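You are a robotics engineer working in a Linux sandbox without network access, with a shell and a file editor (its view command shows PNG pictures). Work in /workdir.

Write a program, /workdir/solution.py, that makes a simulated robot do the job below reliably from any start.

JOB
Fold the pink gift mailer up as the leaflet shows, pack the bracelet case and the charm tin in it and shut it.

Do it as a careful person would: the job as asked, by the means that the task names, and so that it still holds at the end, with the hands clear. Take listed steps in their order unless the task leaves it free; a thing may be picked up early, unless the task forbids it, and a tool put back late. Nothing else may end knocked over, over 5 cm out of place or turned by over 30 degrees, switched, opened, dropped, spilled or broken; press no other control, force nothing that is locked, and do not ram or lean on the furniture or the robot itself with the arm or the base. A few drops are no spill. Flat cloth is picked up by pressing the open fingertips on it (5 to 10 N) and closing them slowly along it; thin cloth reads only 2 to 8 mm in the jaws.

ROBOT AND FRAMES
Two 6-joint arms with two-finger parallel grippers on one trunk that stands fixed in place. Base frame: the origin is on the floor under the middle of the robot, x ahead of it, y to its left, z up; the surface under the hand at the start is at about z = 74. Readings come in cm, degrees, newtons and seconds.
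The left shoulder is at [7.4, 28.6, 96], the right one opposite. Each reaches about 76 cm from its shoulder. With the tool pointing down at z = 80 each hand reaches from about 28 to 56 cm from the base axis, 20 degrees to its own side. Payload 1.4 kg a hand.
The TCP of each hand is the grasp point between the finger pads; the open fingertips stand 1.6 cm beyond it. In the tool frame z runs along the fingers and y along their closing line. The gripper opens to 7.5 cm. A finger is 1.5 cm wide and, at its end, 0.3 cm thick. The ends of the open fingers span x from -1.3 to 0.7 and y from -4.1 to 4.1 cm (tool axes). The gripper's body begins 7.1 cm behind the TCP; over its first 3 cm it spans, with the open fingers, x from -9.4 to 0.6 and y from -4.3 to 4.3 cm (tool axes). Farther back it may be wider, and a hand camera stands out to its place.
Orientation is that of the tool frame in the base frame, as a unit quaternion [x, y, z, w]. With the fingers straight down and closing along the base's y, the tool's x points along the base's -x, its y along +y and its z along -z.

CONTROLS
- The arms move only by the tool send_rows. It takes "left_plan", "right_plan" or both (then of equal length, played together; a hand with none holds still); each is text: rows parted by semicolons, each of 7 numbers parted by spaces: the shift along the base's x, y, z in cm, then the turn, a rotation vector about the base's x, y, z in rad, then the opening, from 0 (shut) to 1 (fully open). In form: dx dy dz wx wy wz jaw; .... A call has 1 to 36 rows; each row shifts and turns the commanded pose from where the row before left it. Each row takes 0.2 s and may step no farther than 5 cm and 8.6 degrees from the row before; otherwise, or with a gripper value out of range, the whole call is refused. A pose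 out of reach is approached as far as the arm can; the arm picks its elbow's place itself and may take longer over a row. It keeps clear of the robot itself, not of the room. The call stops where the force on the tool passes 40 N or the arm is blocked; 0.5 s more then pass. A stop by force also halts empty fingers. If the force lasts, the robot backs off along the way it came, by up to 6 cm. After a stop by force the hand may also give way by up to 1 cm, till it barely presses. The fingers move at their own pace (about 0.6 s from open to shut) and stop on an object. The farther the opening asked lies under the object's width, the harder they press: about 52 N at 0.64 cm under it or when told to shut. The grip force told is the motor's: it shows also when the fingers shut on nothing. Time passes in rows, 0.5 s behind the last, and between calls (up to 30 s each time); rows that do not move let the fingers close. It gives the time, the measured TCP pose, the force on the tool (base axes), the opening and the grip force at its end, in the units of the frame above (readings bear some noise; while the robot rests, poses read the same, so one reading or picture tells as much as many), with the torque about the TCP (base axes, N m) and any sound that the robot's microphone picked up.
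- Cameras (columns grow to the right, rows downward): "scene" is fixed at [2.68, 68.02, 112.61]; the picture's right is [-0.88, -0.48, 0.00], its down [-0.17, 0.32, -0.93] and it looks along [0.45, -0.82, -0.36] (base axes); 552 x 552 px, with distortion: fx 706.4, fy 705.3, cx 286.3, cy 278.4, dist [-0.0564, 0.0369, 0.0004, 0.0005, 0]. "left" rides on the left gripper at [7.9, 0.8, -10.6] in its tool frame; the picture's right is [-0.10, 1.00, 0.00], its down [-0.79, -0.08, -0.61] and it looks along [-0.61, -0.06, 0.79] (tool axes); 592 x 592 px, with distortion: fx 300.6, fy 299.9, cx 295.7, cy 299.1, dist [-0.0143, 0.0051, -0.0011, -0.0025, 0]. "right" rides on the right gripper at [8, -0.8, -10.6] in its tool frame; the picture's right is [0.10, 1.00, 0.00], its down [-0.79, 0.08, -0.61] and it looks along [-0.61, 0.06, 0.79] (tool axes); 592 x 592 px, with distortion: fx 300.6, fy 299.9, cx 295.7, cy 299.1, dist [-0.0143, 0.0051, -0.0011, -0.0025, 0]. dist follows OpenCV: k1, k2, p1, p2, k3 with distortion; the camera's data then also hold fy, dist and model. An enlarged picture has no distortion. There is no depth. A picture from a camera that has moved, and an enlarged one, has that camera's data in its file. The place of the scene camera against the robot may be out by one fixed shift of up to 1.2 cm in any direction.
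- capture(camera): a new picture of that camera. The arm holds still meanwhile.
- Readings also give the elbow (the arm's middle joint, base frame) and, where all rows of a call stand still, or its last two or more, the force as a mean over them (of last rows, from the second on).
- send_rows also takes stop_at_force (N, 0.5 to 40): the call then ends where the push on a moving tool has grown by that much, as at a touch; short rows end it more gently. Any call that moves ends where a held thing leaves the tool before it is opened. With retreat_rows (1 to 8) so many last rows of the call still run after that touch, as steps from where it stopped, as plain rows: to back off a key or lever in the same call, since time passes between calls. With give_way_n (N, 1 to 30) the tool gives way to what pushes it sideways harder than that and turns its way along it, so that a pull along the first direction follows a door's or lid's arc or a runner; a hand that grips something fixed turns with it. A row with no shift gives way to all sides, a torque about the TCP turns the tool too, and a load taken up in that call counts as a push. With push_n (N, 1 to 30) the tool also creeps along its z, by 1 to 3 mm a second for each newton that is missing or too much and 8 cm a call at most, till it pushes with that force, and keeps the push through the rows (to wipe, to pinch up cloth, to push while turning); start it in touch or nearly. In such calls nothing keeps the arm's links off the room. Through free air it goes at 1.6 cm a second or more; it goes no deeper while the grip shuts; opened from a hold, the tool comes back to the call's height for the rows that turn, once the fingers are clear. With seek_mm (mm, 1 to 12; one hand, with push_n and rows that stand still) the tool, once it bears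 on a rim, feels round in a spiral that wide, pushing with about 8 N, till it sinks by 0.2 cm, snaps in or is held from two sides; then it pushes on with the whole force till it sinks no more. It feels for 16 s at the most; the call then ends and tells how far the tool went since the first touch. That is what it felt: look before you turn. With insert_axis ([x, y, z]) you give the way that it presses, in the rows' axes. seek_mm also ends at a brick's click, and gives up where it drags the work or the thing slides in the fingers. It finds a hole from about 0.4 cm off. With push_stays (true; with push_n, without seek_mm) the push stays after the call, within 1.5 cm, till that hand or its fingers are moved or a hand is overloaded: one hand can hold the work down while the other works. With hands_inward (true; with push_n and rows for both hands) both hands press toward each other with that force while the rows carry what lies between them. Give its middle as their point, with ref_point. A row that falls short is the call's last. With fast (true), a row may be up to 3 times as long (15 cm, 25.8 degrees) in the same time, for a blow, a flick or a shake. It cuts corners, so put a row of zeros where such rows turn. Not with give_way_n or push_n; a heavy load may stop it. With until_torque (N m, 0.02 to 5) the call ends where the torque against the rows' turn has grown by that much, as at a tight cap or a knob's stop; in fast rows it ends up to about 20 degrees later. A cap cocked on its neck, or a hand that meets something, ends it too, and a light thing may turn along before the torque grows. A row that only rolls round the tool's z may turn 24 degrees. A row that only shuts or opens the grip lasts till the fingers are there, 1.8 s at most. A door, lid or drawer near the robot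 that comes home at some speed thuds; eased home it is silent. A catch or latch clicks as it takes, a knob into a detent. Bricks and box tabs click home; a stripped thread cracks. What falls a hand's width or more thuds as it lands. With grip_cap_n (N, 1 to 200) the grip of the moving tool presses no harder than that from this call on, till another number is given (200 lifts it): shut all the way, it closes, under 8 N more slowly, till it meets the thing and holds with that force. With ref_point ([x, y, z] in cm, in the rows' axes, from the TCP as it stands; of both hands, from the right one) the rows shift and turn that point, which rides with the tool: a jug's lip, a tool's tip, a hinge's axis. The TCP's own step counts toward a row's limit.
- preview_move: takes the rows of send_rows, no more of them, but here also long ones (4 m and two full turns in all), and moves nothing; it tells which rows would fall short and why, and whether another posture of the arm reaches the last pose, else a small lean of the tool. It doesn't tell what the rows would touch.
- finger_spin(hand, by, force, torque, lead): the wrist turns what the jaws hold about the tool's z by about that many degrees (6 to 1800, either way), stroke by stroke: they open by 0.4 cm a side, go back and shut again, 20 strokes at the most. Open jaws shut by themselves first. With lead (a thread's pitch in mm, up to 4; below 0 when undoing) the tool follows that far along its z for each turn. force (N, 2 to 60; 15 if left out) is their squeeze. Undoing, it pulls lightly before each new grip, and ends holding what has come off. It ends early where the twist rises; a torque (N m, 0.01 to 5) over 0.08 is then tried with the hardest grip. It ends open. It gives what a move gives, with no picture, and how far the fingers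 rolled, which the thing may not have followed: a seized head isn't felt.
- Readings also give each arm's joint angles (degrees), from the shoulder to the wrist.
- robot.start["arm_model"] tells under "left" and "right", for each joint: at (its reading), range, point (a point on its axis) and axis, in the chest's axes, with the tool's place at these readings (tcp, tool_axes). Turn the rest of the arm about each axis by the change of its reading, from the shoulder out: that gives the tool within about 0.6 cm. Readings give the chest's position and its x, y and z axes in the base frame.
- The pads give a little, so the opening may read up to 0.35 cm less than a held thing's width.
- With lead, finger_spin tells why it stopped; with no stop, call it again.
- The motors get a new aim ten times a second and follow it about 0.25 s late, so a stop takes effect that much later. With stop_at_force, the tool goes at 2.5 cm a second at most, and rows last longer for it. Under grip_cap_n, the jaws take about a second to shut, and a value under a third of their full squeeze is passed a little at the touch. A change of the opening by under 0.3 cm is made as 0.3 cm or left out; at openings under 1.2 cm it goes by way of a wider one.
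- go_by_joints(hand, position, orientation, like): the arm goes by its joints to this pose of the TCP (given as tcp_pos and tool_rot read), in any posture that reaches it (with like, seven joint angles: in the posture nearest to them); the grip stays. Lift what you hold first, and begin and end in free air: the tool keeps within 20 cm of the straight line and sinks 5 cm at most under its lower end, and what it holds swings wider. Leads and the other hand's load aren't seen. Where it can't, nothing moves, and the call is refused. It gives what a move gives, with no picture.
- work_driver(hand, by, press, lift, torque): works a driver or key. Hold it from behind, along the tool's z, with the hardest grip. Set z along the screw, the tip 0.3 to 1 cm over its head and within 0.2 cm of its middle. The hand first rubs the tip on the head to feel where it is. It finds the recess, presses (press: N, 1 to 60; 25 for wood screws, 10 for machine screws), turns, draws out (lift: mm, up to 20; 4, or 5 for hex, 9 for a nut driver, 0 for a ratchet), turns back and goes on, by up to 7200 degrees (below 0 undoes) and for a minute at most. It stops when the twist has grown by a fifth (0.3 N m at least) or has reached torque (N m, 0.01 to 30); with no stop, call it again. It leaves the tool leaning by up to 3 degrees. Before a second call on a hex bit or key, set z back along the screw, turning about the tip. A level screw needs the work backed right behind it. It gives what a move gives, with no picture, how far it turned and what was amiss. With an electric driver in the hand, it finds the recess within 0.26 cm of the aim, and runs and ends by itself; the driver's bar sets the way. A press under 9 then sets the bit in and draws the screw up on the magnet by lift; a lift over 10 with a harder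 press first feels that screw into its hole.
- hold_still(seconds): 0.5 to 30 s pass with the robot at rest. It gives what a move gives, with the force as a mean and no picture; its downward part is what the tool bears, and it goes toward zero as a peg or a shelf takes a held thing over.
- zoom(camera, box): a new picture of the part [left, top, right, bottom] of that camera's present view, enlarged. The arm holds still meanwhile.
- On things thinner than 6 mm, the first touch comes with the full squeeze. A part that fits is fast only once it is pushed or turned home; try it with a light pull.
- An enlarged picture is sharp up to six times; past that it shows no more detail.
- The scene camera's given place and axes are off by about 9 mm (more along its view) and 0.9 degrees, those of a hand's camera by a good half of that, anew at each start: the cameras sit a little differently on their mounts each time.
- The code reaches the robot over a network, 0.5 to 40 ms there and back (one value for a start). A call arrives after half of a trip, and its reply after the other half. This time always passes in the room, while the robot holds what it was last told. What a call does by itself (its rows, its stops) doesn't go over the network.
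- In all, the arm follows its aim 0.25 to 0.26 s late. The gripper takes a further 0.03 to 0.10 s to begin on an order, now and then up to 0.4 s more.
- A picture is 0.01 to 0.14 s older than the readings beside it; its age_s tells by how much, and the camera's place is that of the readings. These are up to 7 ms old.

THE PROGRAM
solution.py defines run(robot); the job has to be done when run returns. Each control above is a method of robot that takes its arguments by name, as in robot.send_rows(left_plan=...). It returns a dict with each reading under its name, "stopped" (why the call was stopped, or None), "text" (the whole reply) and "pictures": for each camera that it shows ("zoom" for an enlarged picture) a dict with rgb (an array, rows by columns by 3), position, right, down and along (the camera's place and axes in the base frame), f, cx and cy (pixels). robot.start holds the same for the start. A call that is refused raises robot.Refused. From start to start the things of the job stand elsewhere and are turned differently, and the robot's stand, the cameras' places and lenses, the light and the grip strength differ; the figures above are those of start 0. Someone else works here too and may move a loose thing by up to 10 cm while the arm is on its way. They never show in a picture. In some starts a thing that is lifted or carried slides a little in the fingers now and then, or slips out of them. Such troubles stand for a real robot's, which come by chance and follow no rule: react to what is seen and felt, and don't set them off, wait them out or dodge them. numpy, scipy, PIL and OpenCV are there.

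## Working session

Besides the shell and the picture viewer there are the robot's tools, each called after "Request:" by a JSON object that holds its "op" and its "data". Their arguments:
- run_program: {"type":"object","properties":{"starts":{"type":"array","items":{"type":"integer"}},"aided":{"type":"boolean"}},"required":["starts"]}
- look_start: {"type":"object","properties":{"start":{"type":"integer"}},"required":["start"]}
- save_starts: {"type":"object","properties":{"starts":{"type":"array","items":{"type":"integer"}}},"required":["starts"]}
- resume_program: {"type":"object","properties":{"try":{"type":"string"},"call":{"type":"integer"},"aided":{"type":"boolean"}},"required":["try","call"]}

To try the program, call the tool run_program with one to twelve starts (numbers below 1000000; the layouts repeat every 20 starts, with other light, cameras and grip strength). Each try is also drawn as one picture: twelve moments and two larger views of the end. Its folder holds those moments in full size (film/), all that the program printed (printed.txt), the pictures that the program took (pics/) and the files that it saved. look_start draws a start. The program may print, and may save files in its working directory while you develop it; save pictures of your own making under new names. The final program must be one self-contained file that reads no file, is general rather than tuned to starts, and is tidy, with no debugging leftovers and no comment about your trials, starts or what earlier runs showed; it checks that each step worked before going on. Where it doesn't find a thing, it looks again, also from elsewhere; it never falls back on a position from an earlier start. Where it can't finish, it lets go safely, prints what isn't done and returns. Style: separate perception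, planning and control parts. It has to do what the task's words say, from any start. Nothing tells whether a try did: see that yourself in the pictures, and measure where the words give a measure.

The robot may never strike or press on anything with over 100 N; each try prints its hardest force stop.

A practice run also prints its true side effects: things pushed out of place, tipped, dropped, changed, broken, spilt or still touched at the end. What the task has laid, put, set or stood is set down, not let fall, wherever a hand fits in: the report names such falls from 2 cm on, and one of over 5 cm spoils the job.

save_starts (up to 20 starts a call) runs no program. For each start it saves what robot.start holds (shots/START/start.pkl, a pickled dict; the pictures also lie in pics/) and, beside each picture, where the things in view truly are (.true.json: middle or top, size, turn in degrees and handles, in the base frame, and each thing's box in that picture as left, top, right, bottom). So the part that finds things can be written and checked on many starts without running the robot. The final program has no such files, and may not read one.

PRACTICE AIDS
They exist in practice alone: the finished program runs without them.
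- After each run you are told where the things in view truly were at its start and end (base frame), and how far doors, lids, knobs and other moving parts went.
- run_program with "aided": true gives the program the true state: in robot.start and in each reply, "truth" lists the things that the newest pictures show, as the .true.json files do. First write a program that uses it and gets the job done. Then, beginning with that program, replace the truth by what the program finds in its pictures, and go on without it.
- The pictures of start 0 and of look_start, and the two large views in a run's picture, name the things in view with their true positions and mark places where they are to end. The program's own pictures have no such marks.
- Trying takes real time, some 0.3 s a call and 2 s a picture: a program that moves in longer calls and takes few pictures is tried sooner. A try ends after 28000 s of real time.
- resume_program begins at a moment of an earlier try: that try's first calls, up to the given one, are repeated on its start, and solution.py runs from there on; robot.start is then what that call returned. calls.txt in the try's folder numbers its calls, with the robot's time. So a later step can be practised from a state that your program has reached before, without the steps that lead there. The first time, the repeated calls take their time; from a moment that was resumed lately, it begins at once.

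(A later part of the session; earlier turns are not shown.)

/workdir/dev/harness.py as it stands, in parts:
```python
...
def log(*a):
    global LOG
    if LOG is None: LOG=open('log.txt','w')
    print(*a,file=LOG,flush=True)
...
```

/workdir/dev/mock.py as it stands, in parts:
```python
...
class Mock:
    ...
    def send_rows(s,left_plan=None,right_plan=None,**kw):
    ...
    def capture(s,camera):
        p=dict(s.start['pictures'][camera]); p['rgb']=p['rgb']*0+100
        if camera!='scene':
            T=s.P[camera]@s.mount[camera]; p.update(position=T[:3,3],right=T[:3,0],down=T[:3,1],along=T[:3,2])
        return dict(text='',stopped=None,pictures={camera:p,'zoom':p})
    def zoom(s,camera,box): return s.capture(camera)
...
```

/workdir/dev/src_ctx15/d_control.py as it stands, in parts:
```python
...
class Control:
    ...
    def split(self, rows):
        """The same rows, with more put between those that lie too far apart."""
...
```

```bash
cd /workdir && grep -n "^  #48[7-9]\|^  #49[0-3]" runs/091_start211/log.txt | cut -c1-200; cat > dev/earstat.py <<'E'
import sys,re
for d in sys.argv[1:]:
    try: L=open(d+'/log.txt').read().split('\n')
    except: continue
    for i,l in enumerate(L):
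        if l.startswith('STEP'): step=l; first=True
        if 'sweep_ear' in l and first:
            first=False
            m=re.search(r'lag\[(.*?)\] F\[(.*?)\]',l); lag=[float(v) for v in m.group(1).split()]; F=[float(v) for v in m.group(2).split()]
            ch=re.findall(r' ([fn][FB]E)=(-?\d+)',l)
            if abs(lag[0])>0.55 or F[2]>6 or any(int(v)<-3 for n,v in ch): print(d[5:],step.split()[4:7],l[2:150])
E
python dev/earstat.py runs/07[0-7]* runs/085* runs/091* | sed 's/_start/ /'; cat dev/sol_res.py; cat dev/res.txt | tail -3
```

```text
443:  #487 come_over:121  l[10.6 13.8 9.2] lag[-0.4 0.8 -0. ] F[-3. -1. 1.] | 
444:  #488 come_over:121  r[9.1 -4.5 9.3] lag[0.1 -0.1 0. ] F[-6. -4. 0.] w4.00 g0 | 
445:  #489 grip_side:370  r[8.9 -4.6 4.2] lag[-0.1 -0.2 0.2] F[-1. 0. 3.] w4.00 g0 | 
446:  #490 grip_side:371  r[9. -4.4 4. ] lag[0.1 -0. -0. ] F[-1. -0. 1.] w0.22 g44 | fS=86
447:  #491 come_over:121  l[11. 13. 9.2] lag[-0.4 0.9 -0. ] F[-7. -2. 0.] | 
448:  #492 sweep_ear:384  l[12.9 11.9 3.8] lag[1.5 -0.2 1.3] F[3. 3. 16.] | fS=85 fFE=-34
449:  #493 sweep_ear:385  l[9.4 4.9 3.2] lag[3.3 0.5 0.7] F[3. 3. 4.] box 29.5 5.2 74.2 y2 t1 | fS=82 fFE=-140 nFE=89
070 10 ['far', 'front', 'ear'] #430 sweep_ear:378  l[10.8 12.5 2.7] lag[-0.6 0.3 0.2] F[-1. 1. 3.] | 
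070 16 ['near', 'front', 'ear'] #315 sweep_ear:378  l[-12. 12.5 2.5] lag[-0.6 0.4 0. ] F[1. -0. 1.] | 
070 18 ['near', 'front', 'ear'] #280 sweep_ear:378  l[-12. 12.6 2.5] lag[-0.6 0.4 -0. ] F[-0. 2. 2.] | 
070 21 ['near', 'front', 'ear'] #317 sweep_ear:378  l[-12. 12.4 2.5] lag[-0.6 0.3 -0. ] F[-0. -1. 2.] | 
075 123 ['near', 'front', 'ear'] #324 sweep_ear:383  l[-12.3 12.5 2.6] lag[-0.9 0.4 0.1] F[1. 0. 3.] | 
075 132 ['near', 'front', 'ear'] #247 sweep_ear:383  l[-12.1 12.4 2.6] lag[-0.7 0.3 0.1] F[0. 1. 2.] | 
077 142 ['near', 'front', 'ear'] #337 sweep_ear:383  l[-12.2 12.4 2.7] lag[-0.8 0.3 0.2] F[1. 2. 1.] | 
077 142 ['far', 'front', 'ear'] #415 sweep_ear:383  l[10.8 12.4 2.9] lag[-0.6 0.3 0.4] F[-1. -0. 3.] | 
077 150 ['near', 'front', 'ear'] #348 sweep_ear:383  l[-12. 12.3 2.6] lag[-0.6 0.2 0.1] F[0. 0. 2.] | 
077 151 ['near', 'front', 'ear'] #418 sweep_ear:383  l[-12.3 12.5 2.8] lag[-0.9 0.4 0.3] F[-1. -1. 2.] | 
077 151 ['far', 'front', 'ear'] #496 sweep_ear:383  l[10.8 12.6 2.6] lag[-0.6 0.5 0.1] F[-1. -1. 3.] box 32.2 6.2 74.2 y-1 t0 | 
085 151 ['near', 'front', 'ear'] #392 sweep_ear:384  l[-12.3 12.5 2.6] lag[-0.9 0.4 0.1] F[1. -1. 2.] | 
085 151 ['far', 'back', 'ear'] #516 sweep_ear:384  r[10.8 -12.7 2.6] lag[-0.6 -0.5 0.1] F[0. 0. 2.] | 
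085 153 ['far', 'front', 'ear'] #436 sweep_ear:384  l[10.8 12.6 2.6] lag[-0.6 0.5 0.1] F[-1. 0. 2.] | 
085 157 ['near', 'front', 'ear'] #389 sweep_ear:384  l[-12.1 12.6 2.4] lag[-0.7 0.5 -0.1] F[0. -1. 3.] | 
091 201 ['near', 'front', 'ear'] #265 sweep_ear:384  l[-12. 12.3 2.7] lag[-0.6 0.2 0.2] F[1. -1. 2.] | 
091 202 ['near', 'front', 'ear'] #330 sweep_ear:384  l[-12.1 12.3 2.8] lag[-0.7 0.2 0.3] F[-0. 0. 3.] | 
091 211 ['near', 'front', 'ear'] #419 sweep_ear:384  l[-12. 12.6 2.7] lag[-0.6 0.5 0.2] F[0. -1. 2.] | 
091 211 ['far', 'front', 'ear'] #492 sweep_ear:384  l[12.9 11.9 3.8] lag[1.5 -0.2 1.3] F[3. 3. 16.] | fS=85 fFE=-34
091 213 ['near', 'front', 'ear'] #359 sweep_ear:384  l[-12. 12.5 2.5] lag[-0.6 0.3 -0. ] F[0. 0. 2.] | 
091 214 ['near', 'front', 'ear'] #297 sweep_ear:384  l[-12. 12.4 2.7] lag[-0.6 0.2 0.2] F[0. -0. 1.] | 
import sys,re,glob; sys.path.insert(0,'/workdir/dev')
from harness import *
def run(robot):
    cfg=eval(open('/workdir/dev/res.txt').read())
    n=int(re.search(r'start(\d+)',os.getcwd()).group(1))
    drive(begin(robot,cfg['ck'][n],override=False),until=cfg['until'],tries=cfg.get('tries',5),troubles=cfg.get('troubles',2))
{'ck': {121: '/workdir/runs/075_start121/ck_487.pkl', 122: '/workdir/runs/075_start122/ck_472.pkl', 123: '/workdir/runs/075_start123/ck_471.pkl', 124: '/workdir/runs/075_start124/ck_401.pkl', 127: '/workdir/runs/075_start127/ck_464.pkl', 128: '/workdir/runs/075_start128/ck_385.pkl', 132: '/workdir/runs/075_start132/ck_368.pkl', 133: '/workdir/runs/075_start133/ck_502.pkl', 140: '/workdir/runs/077_start140/ck_445.pkl', 141: '/workdir/runs/077_start141/ck_386.pkl', 142: '/workdir/runs/077_start142/ck_451.pkl', 145: '/workdir/runs/077_start145/ck_469.pkl', 146: '/workdir/runs/077_start146/ck_446.pkl', 149: '/workdir/runs/077_start149/ck_530.pkl',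 150: '/workdir/runs/077_start150/ck_489.pkl', 151: '/workdir/runs/077_start151/ck_531.pkl'}, 'until': 'wing', 'tries': 2, 'troubles': 0}
```

```bash
cd /workdir && cat > solution.py <<'E'
import numpy as np,cv2
def run(robot):
    ims=[]
    def snap():
        a=robot.capture(camera='right')['pictures']['right']['rgb'][150:450,150:450]
        b=robot.zoom(camera='scene',box=[250,240,390,380])['pictures']['zoom']['rgb']
        c=robot.capture(camera='left')['pictures']['left']['rgb'][150:450,150:450]
        ims.append(np.vstack([cv2.resize(i,(360,360),interpolation=cv2.INTER_CUBIC) for i in (a,b,c)])[...,::-1])
    snap()
    for k in range(3):
        r=robot.send_rows(left_plan="0 0 -2.2 0 0 0 0; 0 0 0 0 0 0 0")
        print(r['left_tcp_pos'],r['left_force'],r['left_grip_width'])
        snap()
    cv2.imwrite('/tmp/a.png',np.hstack(ims))
E
```

```text
(no output)
```

Request:
{"op": "resume_program", "data": {"try": "091_start211", "call": 491, "aided": true}}

```text
start 211: the program ran to its end; ended at 820 s after 15 calls; force stops 0; side effects: gift mailer left side is still touched; picture: runs/092_start211/film.png
truly, at the start (base frame, cm): pink gift mailer middle [32.3, -1.7, 74.1], turned 168.0 degrees; bracelet case middle [36.0, -46.5, 74.9], turned 1.0 degrees; pink gift mailer inside top [32.3, -1.9, 74.3], turned 168.0 degrees; charm tin middle [25.7, 30.0, 74.8], turned -16.0 degrees; pink gift mailer lid middle [28.1, -21.8, 74.1], turned to 0.0 degrees (shut 90.0, open 0.0); pink gift mailer left lid wing middle [38.2, -24.3, 74.1], turned to 0.0 degrees (shut 90.0, open 0.0); pink gift mailer right front ear middle [23.1, 10.7, 74.1], turned to -0.0 degrees (shut 90.0, open 0.0); pink gift mailer back wall middle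 [30.2, -12.0, 74.1], turned to -0.0 degrees (shut 90.0, open 0.0); pink gift mailer left back ear middle [41.5, -14.1, 74.1], turned to 0.0 degrees (shut 90.0, open 0.0); pink gift mailer lid flap middle [26.2, -31.2, 74.1], turned to 0.0 degrees (shut 90.0, open 0.0); pink gift mailer front wall middle [34.4, 8.6, 74.1], turned to -0.0 degrees (shut 90.0, open 0.0); pink gift mailer right side middle [21.0, 0.6, 74.1], turned to -0.0 degrees (shut 90.0, open 0.0); pink gift mailer wall top middle [35.1, 11.7, 74.1], turned to -0.0 degrees (shut 90.0, open 0.0); pink gift mailer inner wall middle [35.7, 14.8, 74.1], turned to -0.0 degrees (shut 90.0, open 0.0); pink gift mailer right lid wing middle [17.9, -20.0, 74.1], turned to 0.0 degrees (shut 90.0, open 0.0); mailer leaflet middle [59.0, -23.9, 87.3], turned -96.0 degrees
truly, at the end (base frame, cm): pink gift mailer middle [31.9, 6.2, 74.2], turned 178.0 degrees; bracelet case middle [36.0, -46.5, 74.9], turned 1.0 degrees; pink gift mailer inside top [31.9, 6.1, 74.3], turned 178.0 degrees; charm tin middle [25.6, 37.6, 74.8], turned -16.0 degrees; pink gift mailer left front ear middle [41.3, 16.2, 77.0], turned to -3.8 degrees (shut 90.0, open 0.0); pink gift mailer left side middle [40.7, 5.9, 77.0], turned to 85.9 degrees (shut 90.0, open 0.0); pink gift mailer left back ear middle [40.6, -4.3, 77.0], turned to -5.2 degrees (shut 90.0, open 0.0); pink gift mailer wall top middle [32.3, 20.0, 74.2], turned to 0.4 degrees (shut 90.0, open 0.0); pink gift mailer inner wall middle [32.4, 23.0, 75.0], turned to 15.8 degrees (shut 90.0, open 0.0); pink gift mailer front wall middle [32.2, 16.8, 74.2], turned to 0.0 degrees (shut 90.0, open 0.0); pink gift mailer back wall middle [31.5, -4.3, 74.2], turned to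 0.1 degrees (shut 90.0, open 0.0); pink gift mailer right back ear middle [25.4, -1.0, 77.4], turned to 87.7 degrees (shut 90.0, open 0.0); pink gift mailer left lid wing middle [41.5, -14.9, 74.2], turned to 0.4 degrees (shut 90.0, open 0.0); pink gift mailer right front ear middle [25.9, 13.8, 77.4], turned to 88.9 degrees (shut 90.0, open 0.0); pink gift mailer lid middle [31.2, -14.3, 74.2], turned to -0.0 degrees (shut 90.0, open 0.0); pink gift mailer right side middle [22.8, 6.6, 77.0], turned to 80.8 degrees (shut 90.0, open 0.0)
truly, parts that move: pink gift mailer lid turns from 90 (shut) to 0 (open) degrees: 0 at the start, -0.3 to 0 on the way, -0 at the end; pink gift mailer left lid wing turns from 90 (shut) to 0 (open) degrees: 0 at the start, 0 to 0.5 on the way, 0.4 at the end; pink gift mailer right front ear turns from 90 (shut) to 0 (open) degrees: -0 at the start, -4.6 to 160.8 on the way, 88.9 at the end; pink gift mailer back wall turns from 90 (shut) to 0 (open) degrees: -0 at the start, -0.1 to 0.3 on the way, 0.1 at the end; pink gift mailer left back ear turns from 90 (shut) to 0 (open) degrees: 0 at the start, -17 to 0.1 on the way, -5.2 at the end; pink gift mailer lid flap turns from 90 (shut) to 0 (open) degrees: 0 at the start, 0 to 0.3 on the way, 0.3 at the end; pink gift mailer front wall turns from 90 (shut) to 0 (open) degrees: -0 at the start, -0.2 to 0.1 on the way, 0 at the end; pink gift mailer right side turns from 90 (shut) to 0 (open) degrees: -0 at the start, -0 to 136.6 on the way, 80.8 at the end
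[42.58, 20.32, 82.49] [-0.2, 0.1, 2.7] 0.0
[42.63, 20.3, 80.4] [-0.8, -0.5, 3.1] 0.0
[42.5, 20.32, 78.07] [-1.0, -0.9, 3.2] 0.0
```

View /tmp/a.png

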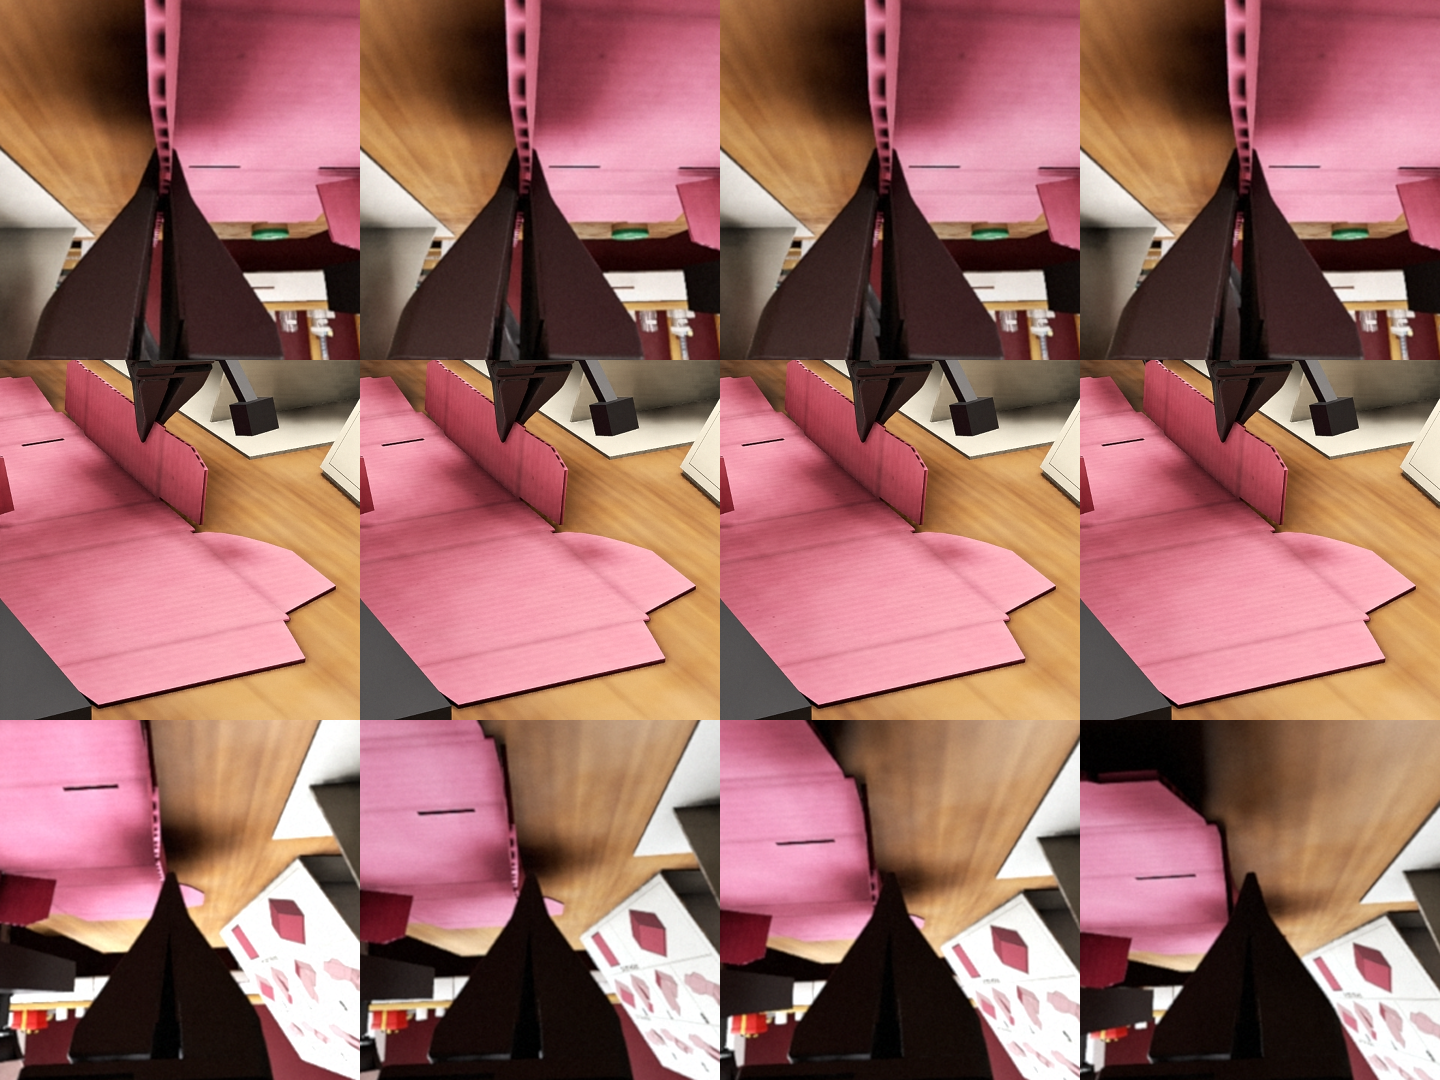

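```bash
cd /workdir; ls; wc -l src/*.py; cat src/e_planning.py
```

```text
dev
pics
runs
shots
solution.py
src
start0
    24 src/a_head.py
   203 src/b_geometry.py
   613 src/c_perception.py
   290 src/d_control.py
   585 src/e_planning.py
   247 src/f_packing.py
   251 src/g_job.py
  2213 total

# =============================================================================
# Planning
# =============================================================================

OWN = {"left": 1, "right": -1}
OTHER = {"left": "right", "right": "left"}
SETTING_TIME = 8.0
ROLLED_WALL = 1.2       # the most that the jaws read on the front wall with its inner wall down
SIGHT = vec(1.7, 0, 16.7)       # the tool point in the middle of the camera's clear view
FLANK = TIP + (-1.2, -0.9, -2.0)        # a tool point on the outside of a shut finger


def tool_pose(point, heading, lean=0.0, toward=0.0, ref=TIP):
    """The tool with its point ref at a place, turned by heading and leaning toward a bearing."""
    rotation = turn(vec(-sin(toward), cos(toward), 0), lean) @ turn(EZ, heading) @ FINGERS_DOWN
    return frame(rotation, np.asarray(point, float) - rotation @ ref)


def fingertip(side, gap):
    """The tool point at the end of one finger."""
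    return TIP + (0, side * (gap / 2 + 0.12), 0)


def on_table(point, heading, lean=0.0, toward=0.0, jaw=None, push=(0, 0, 0), ref=TIP):
    """A station in the base's axes, with its height from the table."""
    return Station(tool_pose(np.add(point, (0, 0, TABLE)), heading, lean, toward, ref), jaw, push, ref)


def touches(station, points, margin=0.3):
    """Whether the hand at a station would meet any of these points."""
    x, y, z = carry(invert(station.pose), points).T
    depth, beside = TIP[2] - z + margin, np.abs(y) - station.jaw / 2
    fingers = ((depth > 0) & (x > -0.6 - 1.02 * depth - margin) & (x < 0.8 + margin)
               & (beside > -margin) & (beside < 0.35 + 0.35 * depth + margin) & (depth < 9))
    body = (depth >= 9) & (depth < 26) & (x > -9.7) & (x < np.where(depth > 10.6, 11.3, 1)) & (np.abs(y) < 4.8)
    return (fingers | body).any()


class Crease:
    """The place where a panel that lies on the table is worked: on its hinge, facing out by a bearing."""

    def __init__(self, x, y, bearing, width):
        self.origin, self.bearing, self.width = vec(x, y, 0), bearing, width
        self.out = vec(cos(bearing), sin(bearing), 0)

    def point(self, out, up):
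        return self.origin + out * self.out + up * EZ


class Mover:
    """Ways of the hands about the mailer, and looks at it."""

    def __init__(self, robot):
        self.control = Control(robot)
        self.estimate = self.control.estimate
        self.parked = {}
        self.mount_known = set()
        self.sightings = {}
        self.lost = False
        self.fixed = set()      # hinges that are held in place
        self.unsure = {}        # hinges that the next look has to find, each within a range
        self.hoped = {}         # angles at which the next look may show them held
        self.surveys = 0

    @property
    def pose(self):
        return self.estimate.mean[Estimate.POSE].copy()

    @property
    def room(self):
        return self.control.room

    @property
    def locked(self):
        return "front" in self.fixed

    @property
    def closed(self):
        return "lid" in self.fixed

    def angle(self, hinge):
        return self.estimate.angles[hinge]

    def loose(self, hinge):
        """Whether a crease is free to move: not held in place, nor shut in by the raised front wall."""
        return hinge not in self.fixed and not (hinge.endswith("front ear") and self.angle("front") > 25)

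    def at(self, point, heading, lean=0.0, toward=0.0, jaw=None, push=(0, 0, 0), ref=TIP, mailer=None):
        """A station in the mailer's axes, with its height from the table."""
        x, y, yaw = self.pose if mailer is None else mailer
        base = frame(turn(EZ, yaw), (x, y, TABLE))
        return Station(base @ tool_pose(point, heading, lean, toward, ref), jaw, base[:3, :3] @ vec(*push), ref)

    def folded(self, panel, **angles):
        """A panel's pose in the mailer's axes, with some hinges at other angles."""
        return panel_frames(frame(None, EZ * CARD / 2), {**self.estimate.angles, **angles})[panel]

    def travel_height(self):
        """A height at which the fingertips clear the mailer as it stands."""
        frames = self.estimate.frames()
        return 3.0 + max(carry(frames[name], np.c_[panel.outline, np.zeros(len(panel.outline))])[:, 2].max()
                         for name, panel in PANELS.items())

    def raised(self, hand, station, height):
        """A station lifted to a height, and leant if it is out of reach or too near the stands there."""
        point = vec(*station.point[:2], max(height, station.point[2]))
        axis = unit(np.cross(EZ, self.control.arms[hand].points[0] - point))
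        rotations = [turn(axis, lean) @ station.pose[:3, :3] for lean in (0, 8, 16, 24, -8, -16)]
        return min((Station(frame(rotation, point - rotation @ station.ref), station.jaw, ref=station.ref) for rotation in rotations),
                   key=lambda leant: self.control.crowding(hand, leant))

    def rise(self, hand, height=None):
        now, height = self.control.station[hand], height or self.travel_height()
        if carry(now.pose, TIP)[2] < height - 0.5:
            self.control.move(hand, self.raised(hand, now, height), exact=False)

    def come_over(self, hand, station, height=None):
        height = height or self.travel_height()
        self.rise(hand, height)
        self.control.swing(**{hand: self.raised(hand, station, height)})

    def park(self, *hands):
        """Takes hands out to their own sides."""
        away = [hand for hand in hands if self.control.station[hand] is not self.parked.get(hand)]
        for hand in away:
            self.rise(hand, self.travel_height() + 3)
        if away:
            self.control.swing(**{hand: on_table((29, OWN[hand] * 38, 18), -OWN[hand] * 20) for hand in away})
        self.parked.update({hand: self.control.station[hand] for hand in away})

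    def hold_down(self, hand, x, y, heading, lean, toward, force=20):
        def press(height, push=0):
            return self.at((x, y, height), heading, lean, toward, 0, (0, 0, -push))

        self.come_over(hand, press(2))
        self.control.move(hand, press(1.2))
        self.control.bear_down(hand, press(CARD, force))

    def let_go(self, hand, jaw=4):
        self.control.grip(hand, jaw, rows=3)
        self.rise(hand)

    def back_off(self):
        """Hand by hand, lets go of the card, draws back along the fingers and lifts them clear."""
        control = self.control
        for hand in HANDS:
            now = control.station[hand]
            with suppress(Trouble):
                if carry(now.pose, TIP)[2] < self.travel_height() - 0.5:
                    free = Station(now.pose, min(control.opening(hand) + 2.5, JAW) * (control.opening(hand) > 0.12), ref=now.ref)
                    control.move(hand, free, rest=4, exact=False, grip_cap_n=200)
                    control.move(hand, free.shifted(-4 * now.pose[:3, 2]), step=1.5, exact=False)
            with suppress(Trouble):
                self.rise(hand)

    @contextmanager
    def guarded(self):
        """Frames a piece of work, and backs off if it goes wrong."""
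        try:
            yield
        except Trouble as trouble:
            print(f"Backing off: {trouble}.")
            self.back_off()

    # ---- looking

    @contextmanager
    def checked(self, hand, y, changed=None, side=1):
        """Frames a piece of work, and looks at what came of it even if it went wrong."""
        with self.guarded():
            yield
        self.look(hand, y, changed, side)

    def within_reach(self, hand, view):
        """A view, moved toward the middle of the hand's range for as far as it must be."""
        way = vec(36, OWN[hand] * 10, view.point[2] + 3) - view.point
        for share in np.linspace(0, 1, 9):
            moved = self.raised(hand, view.shifted(share * way), 0)
            if self.control.crowding(hand, moved) < 0.5:
                break
        return moved

    def standing(self, *hinges):
        """Where to look for those of some folded creases that may have been brushed."""
        return {hinge: (self.angle(hinge) - 32, min(self.angle(hinge) + 10, 102)) for hinge in hinges
                if self.angle(hinge) > 45 and self.loose(hinge)}

    def fix(self, angles):
        """Notes that some hinges are held at these angles."""
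        for hinge, angle in angles.items():
            self.estimate.expect(hinge, angle, 0.5)
            self.unsure.pop(hinge, None)
        self.fixed.update(angles)

    def picture_from(self, hand, station):
        self.control.swing(**{hand: station})
        if hand not in self.mount_known and self.estimate.see_fingertips(self.control.picture(hand, (170, 190, 430, 450))):
            self.mount_known.add(hand)
        return self.control.picture(hand)

    def look(self, hand, y, changed=None, side=1, alone=True):
        """Looks down on the mailer at y from two sides and brings the estimate up to date."""
        s = OWN[hand]
        self.unsure.update(changed or {})
        if alone:
            self.rise(hand)
            self.park(OTHER[hand])
        for back in (0, 9):
            views = [self.at((0, y, 3 + back / 2), -s * 90, 14 + back, s * 90, JAW, ref=SIGHT),
                     self.at((2.5 * side - 1.5, y, 3 + back / 2), -s * 15, 10 + back, s * 150, JAW, ref=SIGHT)]
            self.rise(hand)
            pictures = [self.picture_from(hand, self.within_reach(hand, view)) for view in views]
            self.estimate.loosen(1.0, 3.0)
            for hinge in HINGES:
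                self.estimate.slacken(hinge, 1.5 if self.angle(hinge) > 3 and hinge not in self.fixed else 0.2)
            if self.hoped and self.estimate.shows(pictures, self.hoped):
                self.fix(self.hoped)
            if self.closed or self.estimate.track(pictures, self.unsure):
                self.unsure, self.hoped, self.lost = {}, {}, False
                return pictures
        raise Trouble("the mailer is not where it was seen")

    def pictures_of_table(self):
        """Pictures of the whole table, from somewhat other places each time."""
        pictures, (dx, swerve) = [], ((0, 0), (-2, -25), (2, 25))[self.surveys % 3]
        self.surveys += 1
        for hand in HANDS:
            self.park(*HANDS)
            s = OWN[hand]
            for x, y, heading in ((40, 10, -20), (28, 6, -35), (38, 24, -90), (36, 52, -75)):
                views = [self.raised(hand, on_table((x + k * dx, s * y, 18), s * (heading + k * swerve), jaw=JAW), self.travel_height())
                         for k in (1, 0)]
                pictures.append(self.picture_from(hand, min(views, key=lambda view: self.control.crowding(hand, view))))
        self.park(*HANDS)
        return sorted(pictures, key=lambda picture: -(picture.contrast.colour > 0).sum())

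    def note_things(self, pictures, things):
        """Keeps the best sighting of each thing; returns the things that were seen."""
        seen = []
        for thing in things:
            fit, place, yaw = max((thing.find(*view) for view in self.estimate.views(pictures)), key=lambda f: f[0])
            if fit > 0.78:
                self.sightings[thing] = (place, yaw)
                seen.append(thing)
        return seen

    def survey(self):
        """Finds the blank, the free part of the table and the things to pack."""
        pictures = self.pictures_of_table()
        if not self.estimate.fit_pose(pictures):
            raise Trouble("the flat mailer is not to be seen")
        things = [(self.sightings[thing][0], thing.radius) for thing in self.note_things(pictures, THINGS)]
        self.control.room = Room(self.estimate.views(pictures), surface_points(self.estimate.frames(), 1.0), things)
        self.lost = False

    def find_mailer(self):
        """Looks all over the table for the mailer, and at every crease that may have given way."""
        pictures = self.pictures_of_table()
        for hinge, angle in self.estimate.angles.items():
            if angle > 3 and self.loose(hinge):
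                self.unsure.setdefault(hinge, (max(angle - 30, 0), angle + 14))
        self.estimate.loosen(10, 15)
        self.estimate.track(pictures, self.unsure)
        self.look("left", 0)
        self.look("right", -16)

    def calibrate(self):
        """Learns each arm's errors from close pictures of the blank, in postures like those of the work."""
        x = min(38, self.room.stands[np.abs(self.room.y) < 22].min() - 13)
        self.estimate.loosen(1.0, 3.0)
        for hand in ("right", "left"):
            self.park(OTHER[hand])
            s = OWN[hand]
            for dx, y, z, heading, lean, toward in ((3, 16, 8, 0, 40, 90), (6, 12, 6, 10, 10, 170), (0, 2, 8, -95, 25, 90),
                                                    (7, 8, 6, -80, 5, 150), (-8, 8, 6, -85, 0, 0), (0, 8, 8, -60, 15, -90)):
                station = on_table((x + dx, s * y + self.pose[1] - 5, z), s * heading, lean, s * toward, JAW)
                if not self.control.crowding(hand, station):
                    self.estimate.fit_pose([self.picture_from(hand, station)])


class Folder(Mover):
    """The folds."""

    def lift_edge(self, hand, crease, heading):
        """Bends a flat panel up: one fingertip pins its parent while the other pad carries its edge."""
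        control, width, span, force = self.control, crease.width, JAW - 0.85, max(26 - 2 * self.control.overloads, 22)
        inner = -np.sign(vec(-sin(heading), cos(heading), 0) @ crease.out)

        def pinch(roll, gap, press, jaw, height=0.0):
            return self.at(crease.point(width - span, CARD + height), heading, roll, crease.bearing + 180,
                           jaw, (0, 0, -press), fingertip(inner, gap))

        def squeeze(roll, jaw, lift):
            above = roll + 4 * (control.opening(hand) < JAW - 0.5)
            path = [(above, control.station[hand].jaw)] * 2 + [(above, JAW)] * 2 + [(roll, JAW)] * 2 + [(roll, jaw)] * 4
            return control.press_along(hand, [pinch(r, span - 0.2, force, opening) for r, opening in path], lift, chunk=10)

        def edge(angle):
            return vec(held - width * (1 - cos(angle)) + 0.15 * sin(angle), width * sin(angle) - 0.15 * cos(angle) - 0.15)

        self.come_over(hand, pinch(2, JAW, 0, JAW))
        control.move(hand, pinch(2, JAW, 0, JAW, 1.4), grip_cap_n=13)
        lift = control.bear_down(hand, pinch(2, JAW, force, JAW), 0.8)
        for roll in np.arange(2, -4.5, -1.2):
            lift = squeeze(roll, span - 1.1, lift)
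            if control.opening(hand) > span - 0.9:
                break
        for deeper in (1.8, 1.1):
            caught, roll = control.opening(hand), roll - deeper
            lift = squeeze(roll, width - 1, lift)
< truncated lines 328-338 >
...lant + np.degrees(np.arctan2(*edge(angle)[::-1]) - np.arctan2(offset, gap))
                stations.append(pinch(roll, gap, force, width - 1))
            lift = control.press_along(hand, stations, lift)
        else:
            control.wait(SETTING_TIME / 2)
        control.move(hand, pinch(roll, JAW, 8, JAW, lift / 2), pinch(min(roll, 12), JAW, 5, JAW),
                     pinch(np.clip(roll, 0, 10), JAW, 0, JAW, 3), step=0.8)

    def fold_over(self, hand, crease, heading, lean, toward, start, end, push):
        """Carries a lifted panel over, well past upright, and lets the crease set."""
        control, width = self.control, crease.width

        def finger(out, up, push=(0, 0)):
            return self.at(crease.point(out, up), heading, lean, toward, 0, push[0] * crease.out + push[1] * EZ)

        def on_edge(angle):
            return finger(width * cos(angle) + 0.45, low + max(width * sin(angle) - 0.95, 0), (angle / 30 - push, 2))

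        def on_face(angle, force=0):
            radius = width - np.interp(angle, (100, 150), (0.9, 1.5))
            return finger(radius * cos(angle), CARD / 2 + radius * sin(angle), (-force * sin(angle), force * cos(angle)))

        low = 0.5
        if start < 25:
            self.come_over(hand, finger(-2.5, 3))
            control.move(hand, finger(-2.5, 2), grip_cap_n=200)
            low = control.feel_down(hand, finger(-2.5, CARD), 0.9) + 0.05
            control.move(hand, finger(-2.5, 4.5), finger(width + 1.5, 4.5))
        else:
            self.come_over(hand, finger(width + 1.5, 3))
        control.move(hand, finger(width + 1.5, 2), grip_cap_n=200)
        control.move(hand, finger(width + 1.4, low), finger(width * cos(start) + 0.5, low),
                     *[on_edge(a) for a in np.arange(start, 66, 10)], step=0.6)
        control.move(hand, *[on_face(a, 3 + max(110 - a, 0) / 15) for a in [*range(80, end, 10), end]], step=1.5)
        control.settle(hand, on_face(end, 3))
        control.wait(SETTING_TIME)
        control.move(hand, *[on_face(a) for a in range(end - 10, int(0.6 * end) - 10, -10)], finger(3.5, width - 0.9), step=1.5)

    def grip_side(self, hand, side, y):
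        """Takes a standing side wall by its top edge and keeps it nearly upright."""
        def grip(angle, jaw):
            station = self.at((side * (SIDE_X + 3.0 / np.tan(np.radians(angle))), y, 4.0), -OWN[hand] * 90, 35,
                              OWN[hand] * 90, jaw)
            tilt = small_frame(0.0, self.estimate.floor[:3, 1] * side * 4, station.point)
            return Station(tilt @ station.pose, jaw)

        angle = self.estimate.angles[SIDES[side] + " side"]
        self.come_over(hand, grip(angle, 4))
        self.control.move(hand, grip(angle, 4), step=2, grip_cap_n=30)
        self.control.move(hand, grip(86, 0), rest=5)

    def sweep_ear(self, hand, side, end, start, stop):
        """Sweeps an ear in, well past square, and lets the crease set."""
        control = self.control
        hinge = vec(side * (SIDE_X + 0.15), end * EAR_Y, 2.5)

        def finger(angle, force=0.0, clear=0.7):
            along, normal = vec(-side * sin(angle), end * cos(angle), 0), vec(side * cos(angle), end * sin(angle), 0)
            radius = np.interp(angle, (90, 140), (4.8, 3.9))
            return self.at(hinge + radius * along + clear * normal, -end * 90, 38, end * 90, 0, -force * normal)

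        self.come_over(hand, finger(start, clear=2.6))
        control.move(hand, finger(start, clear=2.6))
        control.move(hand, *[finger(a, a / 70) for a in [*np.arange(start, stop, 15), stop]], step=1.0)
        control.settle(hand, finger(stop, stop / 70))
        control.wait(SETTING_TIME)
        control.move(hand, *[finger(a) for a in (120, 100, 80, 60)], step=1.5)

    def astride_front(self, z, jaw, push=0):
        """The left hand's fingers on either side of the front wall."""
        return self.at((0, 7.3, z), 0, jaw=jaw, push=(0, 0, -push))

    def roll_front(self):
        """Stands the front wall up and rolls its inner wall down over the ears; ends with both between the left fingers."""
        control = self.control

        def side_grip(x, z, jaw, push=0):
            return self.at((-x, -1.8, z), 90, 30, -90, jaw, (0, 0, -push))

        def finger(y, z, gap=0.0, which=-1):
            return self.at((0, y, z), 0, 48, 90, gap, ref=fingertip(which, gap))

        def on_inner(roll, inner, radius, lean):
            """One fingertip presses the inner wall while the other backs the front wall."""
            panel = self.folded("inner", front=90, roll=roll, inner=inner)
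            point = carry(panel, (0, INNER_Y + radius, -0.3))
            gap = np.clip((7.95 - point[1]) / cos(lean) + 0.6, 3 if roll + inner < 140 else 0, JAW)
            return self.at(point, 0, lean, 90, gap, 18 / (radius + 0.6) * panel[:3, 2], fingertip(-1, gap))

        flat = self.angle("front") < 25
        self.come_over("left", finger(21.5, 9))
        self.come_over("right", side_grip(9.3, 8, 4))
        control.move("right", side_grip(9.3, 1.6, 4), step=2, grip_cap_n=40)
        control.move("right", side_grip(SIDE_X, 1.3, 0), rest=5)
        control.move("right", side_grip(SIDE_X, 1.3, 0, 18))
        if flat:
            control.move("left", finger(21.5, 2), grip_cap_n=60)
            control.move("left", finger(20.5, 0.5), finger(18.8, 0.5), finger(18.0, 1.6), step=0.6)
            control.move("left", finger(15.4, 5.4), finger(12, 8.4), finger(8.6, 9.6, 3), step=0.8)
            for stage in ((12, 18, 3.2, 48), (28, 26, 3.2, 46), (40, 36, 3.1, 42)):
                control.move("left", on_inner(*stage), step=0.5)
        else:
            control.move("left", finger(20, 9, JAW, 1), finger(16, 2.4, JAW, 1), grip_cap_n=60)
            control.move("left", finger(8.2, 2.6, JAW, 1), step=0.8)
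        for stage in ((48, 44, 2.8, 38), (54, 56, 2.9, 32), (62, 68, 3.4, 26), (68, 78, 3.8, 16), (70, 92, 3.7, 7), (70, 102, 3.7, 3)):
            control.move("left", on_inner(*stage), step=0.5)
        control.move("left", self.astride_front(2.3, 1.4), rest=3, grip_cap_n=12)
        control.move("left", self.astride_front(1.8, 0.2), rest=6, step=0.6, grip_cap_n=20)
        for _ in range(4):
            if control.opening("left") > ROLLED_WALL:       # the tabs are wedged on the floor: take the wall lower down
                gap = control.opening("left") + 1
                control.move("left", self.astride_front(2, gap), self.astride_front(2, gap), self.astride_front(0.9, gap, 4),
                             step=0.5, grip_cap_n=200)
                control.grip("left", 0)
        if control.opening("left") > ROLLED_WALL:
            raise Trouble("the inner wall does not come up to the front wall")
        control.move("right", side_grip(SIDE_X, 1.5, 0), rest=2)
        control.grip("right", 3, rows=3)
        control.move("right", side_grip(SIDE_X, 9, 3))

    def across_front(self, z, push=0, lean=64):
        """The flank of a right finger laid across the top of the rolled wall."""
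        return self.at((-4.4, 7.0, z), -25, lean, -105, 0, (0, -0.1 * push, -push), FLANK)

    def work_wall_down(self):
        """The right hand bears on top of the rolled wall while the left works the inner wall to and fro over its slots."""
        control = self.control
        control.swing(right=self.across_front(11).shifted(-6 * EY))
        control.move("right", self.across_front(8))
        control.move("right", self.across_front(6.7), step=0.5)
        for push, lean, squeeze in ((14, 64, 10), (21, 64, 10), (26, 64, 10), (26, 66, 10), (29, 66, 20), (29, 68, 10), (32, 68, 30)):
            control.move("right", self.across_front(6.3, push, lean), step=0.5, rest=1)
            control.move("left", self.astride_front(2.0, 1.3), rest=4, grip_cap_n=60)
            control.move("left", self.astride_front(2.0, 0.2), rest=6, grip_cap_n=squeeze)
            control.move("left", self.astride_front(1.6, 0.2, 15), rest=2)
            if control.clicked:
                break
        control.grip("left", 0.2, rows=2, grip_cap_n=40)
        control.move("right", self.across_front(6.7), self.across_front(9), step=1)
        control.move("right", self.across_front(11).shifted(-8 * EY))
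        self.park("right")
        control.move("left", self.astride_front(2.0, 2.5), rest=3, grip_cap_n=60)
        self.let_go("left", 4)

    def press_front(self, *places):
        """Presses straight down on the front wall's top, at one y after another till its tabs are home."""
        control = self.control

        def on_top(y, z, push=0):
            return self.at((0, y, z), -90, 10, -90, 0, (0, 0, -push))

        self.come_over("left", on_top(places[0], 9))
        for y in places:
            control.move("left", on_top(y, 7.6), step=1, grip_cap_n=200)
            control.bear_down("left", on_top(y, WALL + CARD, 28), 1.2)
            control.wait(SETTING_TIME / 2)
            slipped_off = carry(control.pose("left"), TIP)[2] < TABLE + WALL - 0.9
            control.move("left", on_top(y, 7.6), step=1)
            if control.clicked and not slipped_off:
                break

    def pinch_front(self):
        """The left hand holds the tray down by its front wall."""
        self.come_over("left", self.astride_front(8, 4))
        self.control.move("left", self.astride_front(3.8, 4), step=2, grip_cap_n=20)
        self.control.grip("left", 0)
        self.control.move("left", self.astride_front(3.8, 0, 5))

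    def lid_point(self, panel, y, back, lid, flap=0.0, out=0.0):
        """A point on the middle line of a panel behind the floor, so far off its outer face (mailer axes)."""
        return carry(self.folded(panel, back=back, lid=lid, flap=flap), (0, y, -out))

    def lid_lies(self):
        """Whether the lid's end is too near the table for a finger to pass under it."""
        return self.lid_point("lid", FLAP_Y, self.angle("back"), self.angle("lid"))[2] < 2.1

    def lift_lid(self):
        """Lifts the lid by its flap till it stays off the table."""
        control, flap = self.control, self.estimate.angles["flap"]

        def grip(back, jaw, depth=2.3):
            lid = min(back / 2, 8)
            lean = max(90 - flap - back - lid, -16)
            return self.at(self.lid_point("flap", FLAP_END + depth, back, lid, 90 - lean - back - lid), 0, lean, -90, jaw)

        self.come_over("right", grip(0, 3, -2))
        control.move("right", grip(0, 3, -2), grip(0, 3), step=1.5, grip_cap_n=30)
        control.grip("right", 0)
        control.move("right", *[grip(back, 0) for back in range(6, 43, 6)], step=1.5, exact=False)
        control.wait(4)
        control.move("right", *[grip(back, 0) for back in (36, 30, 24, 18)], step=1.5, exact=False)
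        control.grip("right", 3, rows=3)
        control.move("right", grip(18, 3, -3))

    def behind_lid(self, back, lid, radius, lean=48):
        """The right fingertips on the lid's outer face, so far from its hinge."""
        return self.at(self.lid_point("lid", LID_Y - radius, back, lid, out=0.45), 0, lean, -90, 0)

    def raise_back(self):
        """Takes the lid from below and pushes the back wall upright."""
        control, angles, lean = self.control, self.estimate.angles, 48
        along, under = vec(0, sin(lean), -cos(lean)), vec(0, -cos(lean), -sin(lean))

        def finger(point):
            return self.at(np.maximum(point, (0, -99, 1.3)), 0, lean, -90, 0)

        def under_end(rise):
            end = self.lid_point("lid", FLAP_Y, angles["back"] + 0.6 * rise, angles["lid"] + 0.4 * rise)
            return end + 2 * along + 0.65 * under

        rises = np.arange(0, 76 - angles["back"] - angles["lid"], 6)
        if len(rises):
            start = under_end(0) + (0, -0.5, -0.7)
            self.come_over("right", finger(start - 7 * EY))
            control.move("right", finger(start - 7 * EY + 2 * EZ), step=2)
            control.move("right", finger(start - 4 * EY), step=0.8)
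            control.settle("right", finger(start - 4 * EY), tries=1, within=0.3)
            control.move("right", control.station["right"].shifted(4 * self.estimate.floor[:3, 1]), step=1)
            control.move("right", *[finger(under_end(rise)) for rise in rises], finger((0, -14, 14)), step=1.5)
        else:
            self.come_over("right", finger((0, -17, 12)), TABLE + 14)
        for point in ((0, -11.4, 10), (0, -10, 5), (0, -8.2, 5)):
            control.move("right", finger(point), step=1.5)
        control.settle("right", finger((0, -8.2, 5)), tries=1)

    def close_lid(self):
        """With the back wall up: brings the lid over, tucks its flap in behind the front wall and presses it shut."""
        control = self.control

        def on_lid(angle, radius, lean=48, gap=0.0, force=None):
            force = 22 / radius if force is None else force
            return self.at(self.lid_point("lid", LID_Y - radius, 90, angle, out=0.2), 0, lean, -90, gap,
                           force * vec(0, cos(angle), -sin(angle)), fingertip(1, gap))

        def astride(angle, force):
            """One finger presses the lid while the other backs the back wall."""
            return on_lid(angle, np.interp(angle, (60, 75, 90), (6.5, 7.0, 7.3)), np.interp(angle, (60, 90), (38, 12)), JAW, force)

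        def backstop(z, lean, gap):
            return self.at((0, 7.7, z), 0, lean, 90, gap, ref=fingertip(1, gap))

        def tip(y, z, push=0):
            return self.at((0, y, z), 0, 55, 90, 0, (0, -push, 0))

        def on_flap(angle):
            return tip(*self.lid_point("flap", FLAP_Y - 3.8, 90, 58, angle, out=0.35)[1:], max(angle - 65, 0) / 14)

        control.move("right", self.behind_lid(78, 0, 0.0), self.behind_lid(80, 3, 6), on_lid(5, 7.5), on_lid(15, 7.5), step=1)
        control.move("left", backstop(3.8, 0, 1.2), rest=2)
        control.move("left", backstop(4.2, 0, 3), backstop(5.2, 15, 3), backstop(5.3, 55, 3), backstop(5.3, 55, 1.8), step=1)
        control.move("right", *[on_lid(angle, 7.5) for angle in (25, 35, 42, 52)], step=0.8)
        control.move("right", on_lid(54, 7.3, 24), on_lid(54, 7, 24, JAW), step=0.8, rest=3)
        control.move("right", on_lid(60, 6.5, 38, JAW), step=0.8)
        control.settle("right", on_lid(60, 6.5, 38, JAW))
        control.move("left", tip(12.5, 6.5), tip(14, 11), tip(12, 14.5), on_flap(35), step=2)
        control.move("left", *[on_flap(angle) for angle in (50, 60, 70, 80, 90, 100, 112)], step=0.8)
        control.move_both(step=0.8, left=[tip(5.5, 8.4, 3), tip(5.7, 7.3, 3), tip(6.3, 7.2, 3)],
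                          right=[astride(angle, 5) for angle in (66, 72, 77)])
        control.move("left", tip(12, 8.5), step=1.5)
        for angle in (80, 84):
            control.move("right", astride(angle, 8), step=0.6)
        control.wait(4)
        control.move("right", astride(80, 0), step=0.6)
        control.move("right", astride(80, 0).shifted((0, -1.5, 0)), astride(80, 0).shifted((0, -5, 8)), step=1.5)
```

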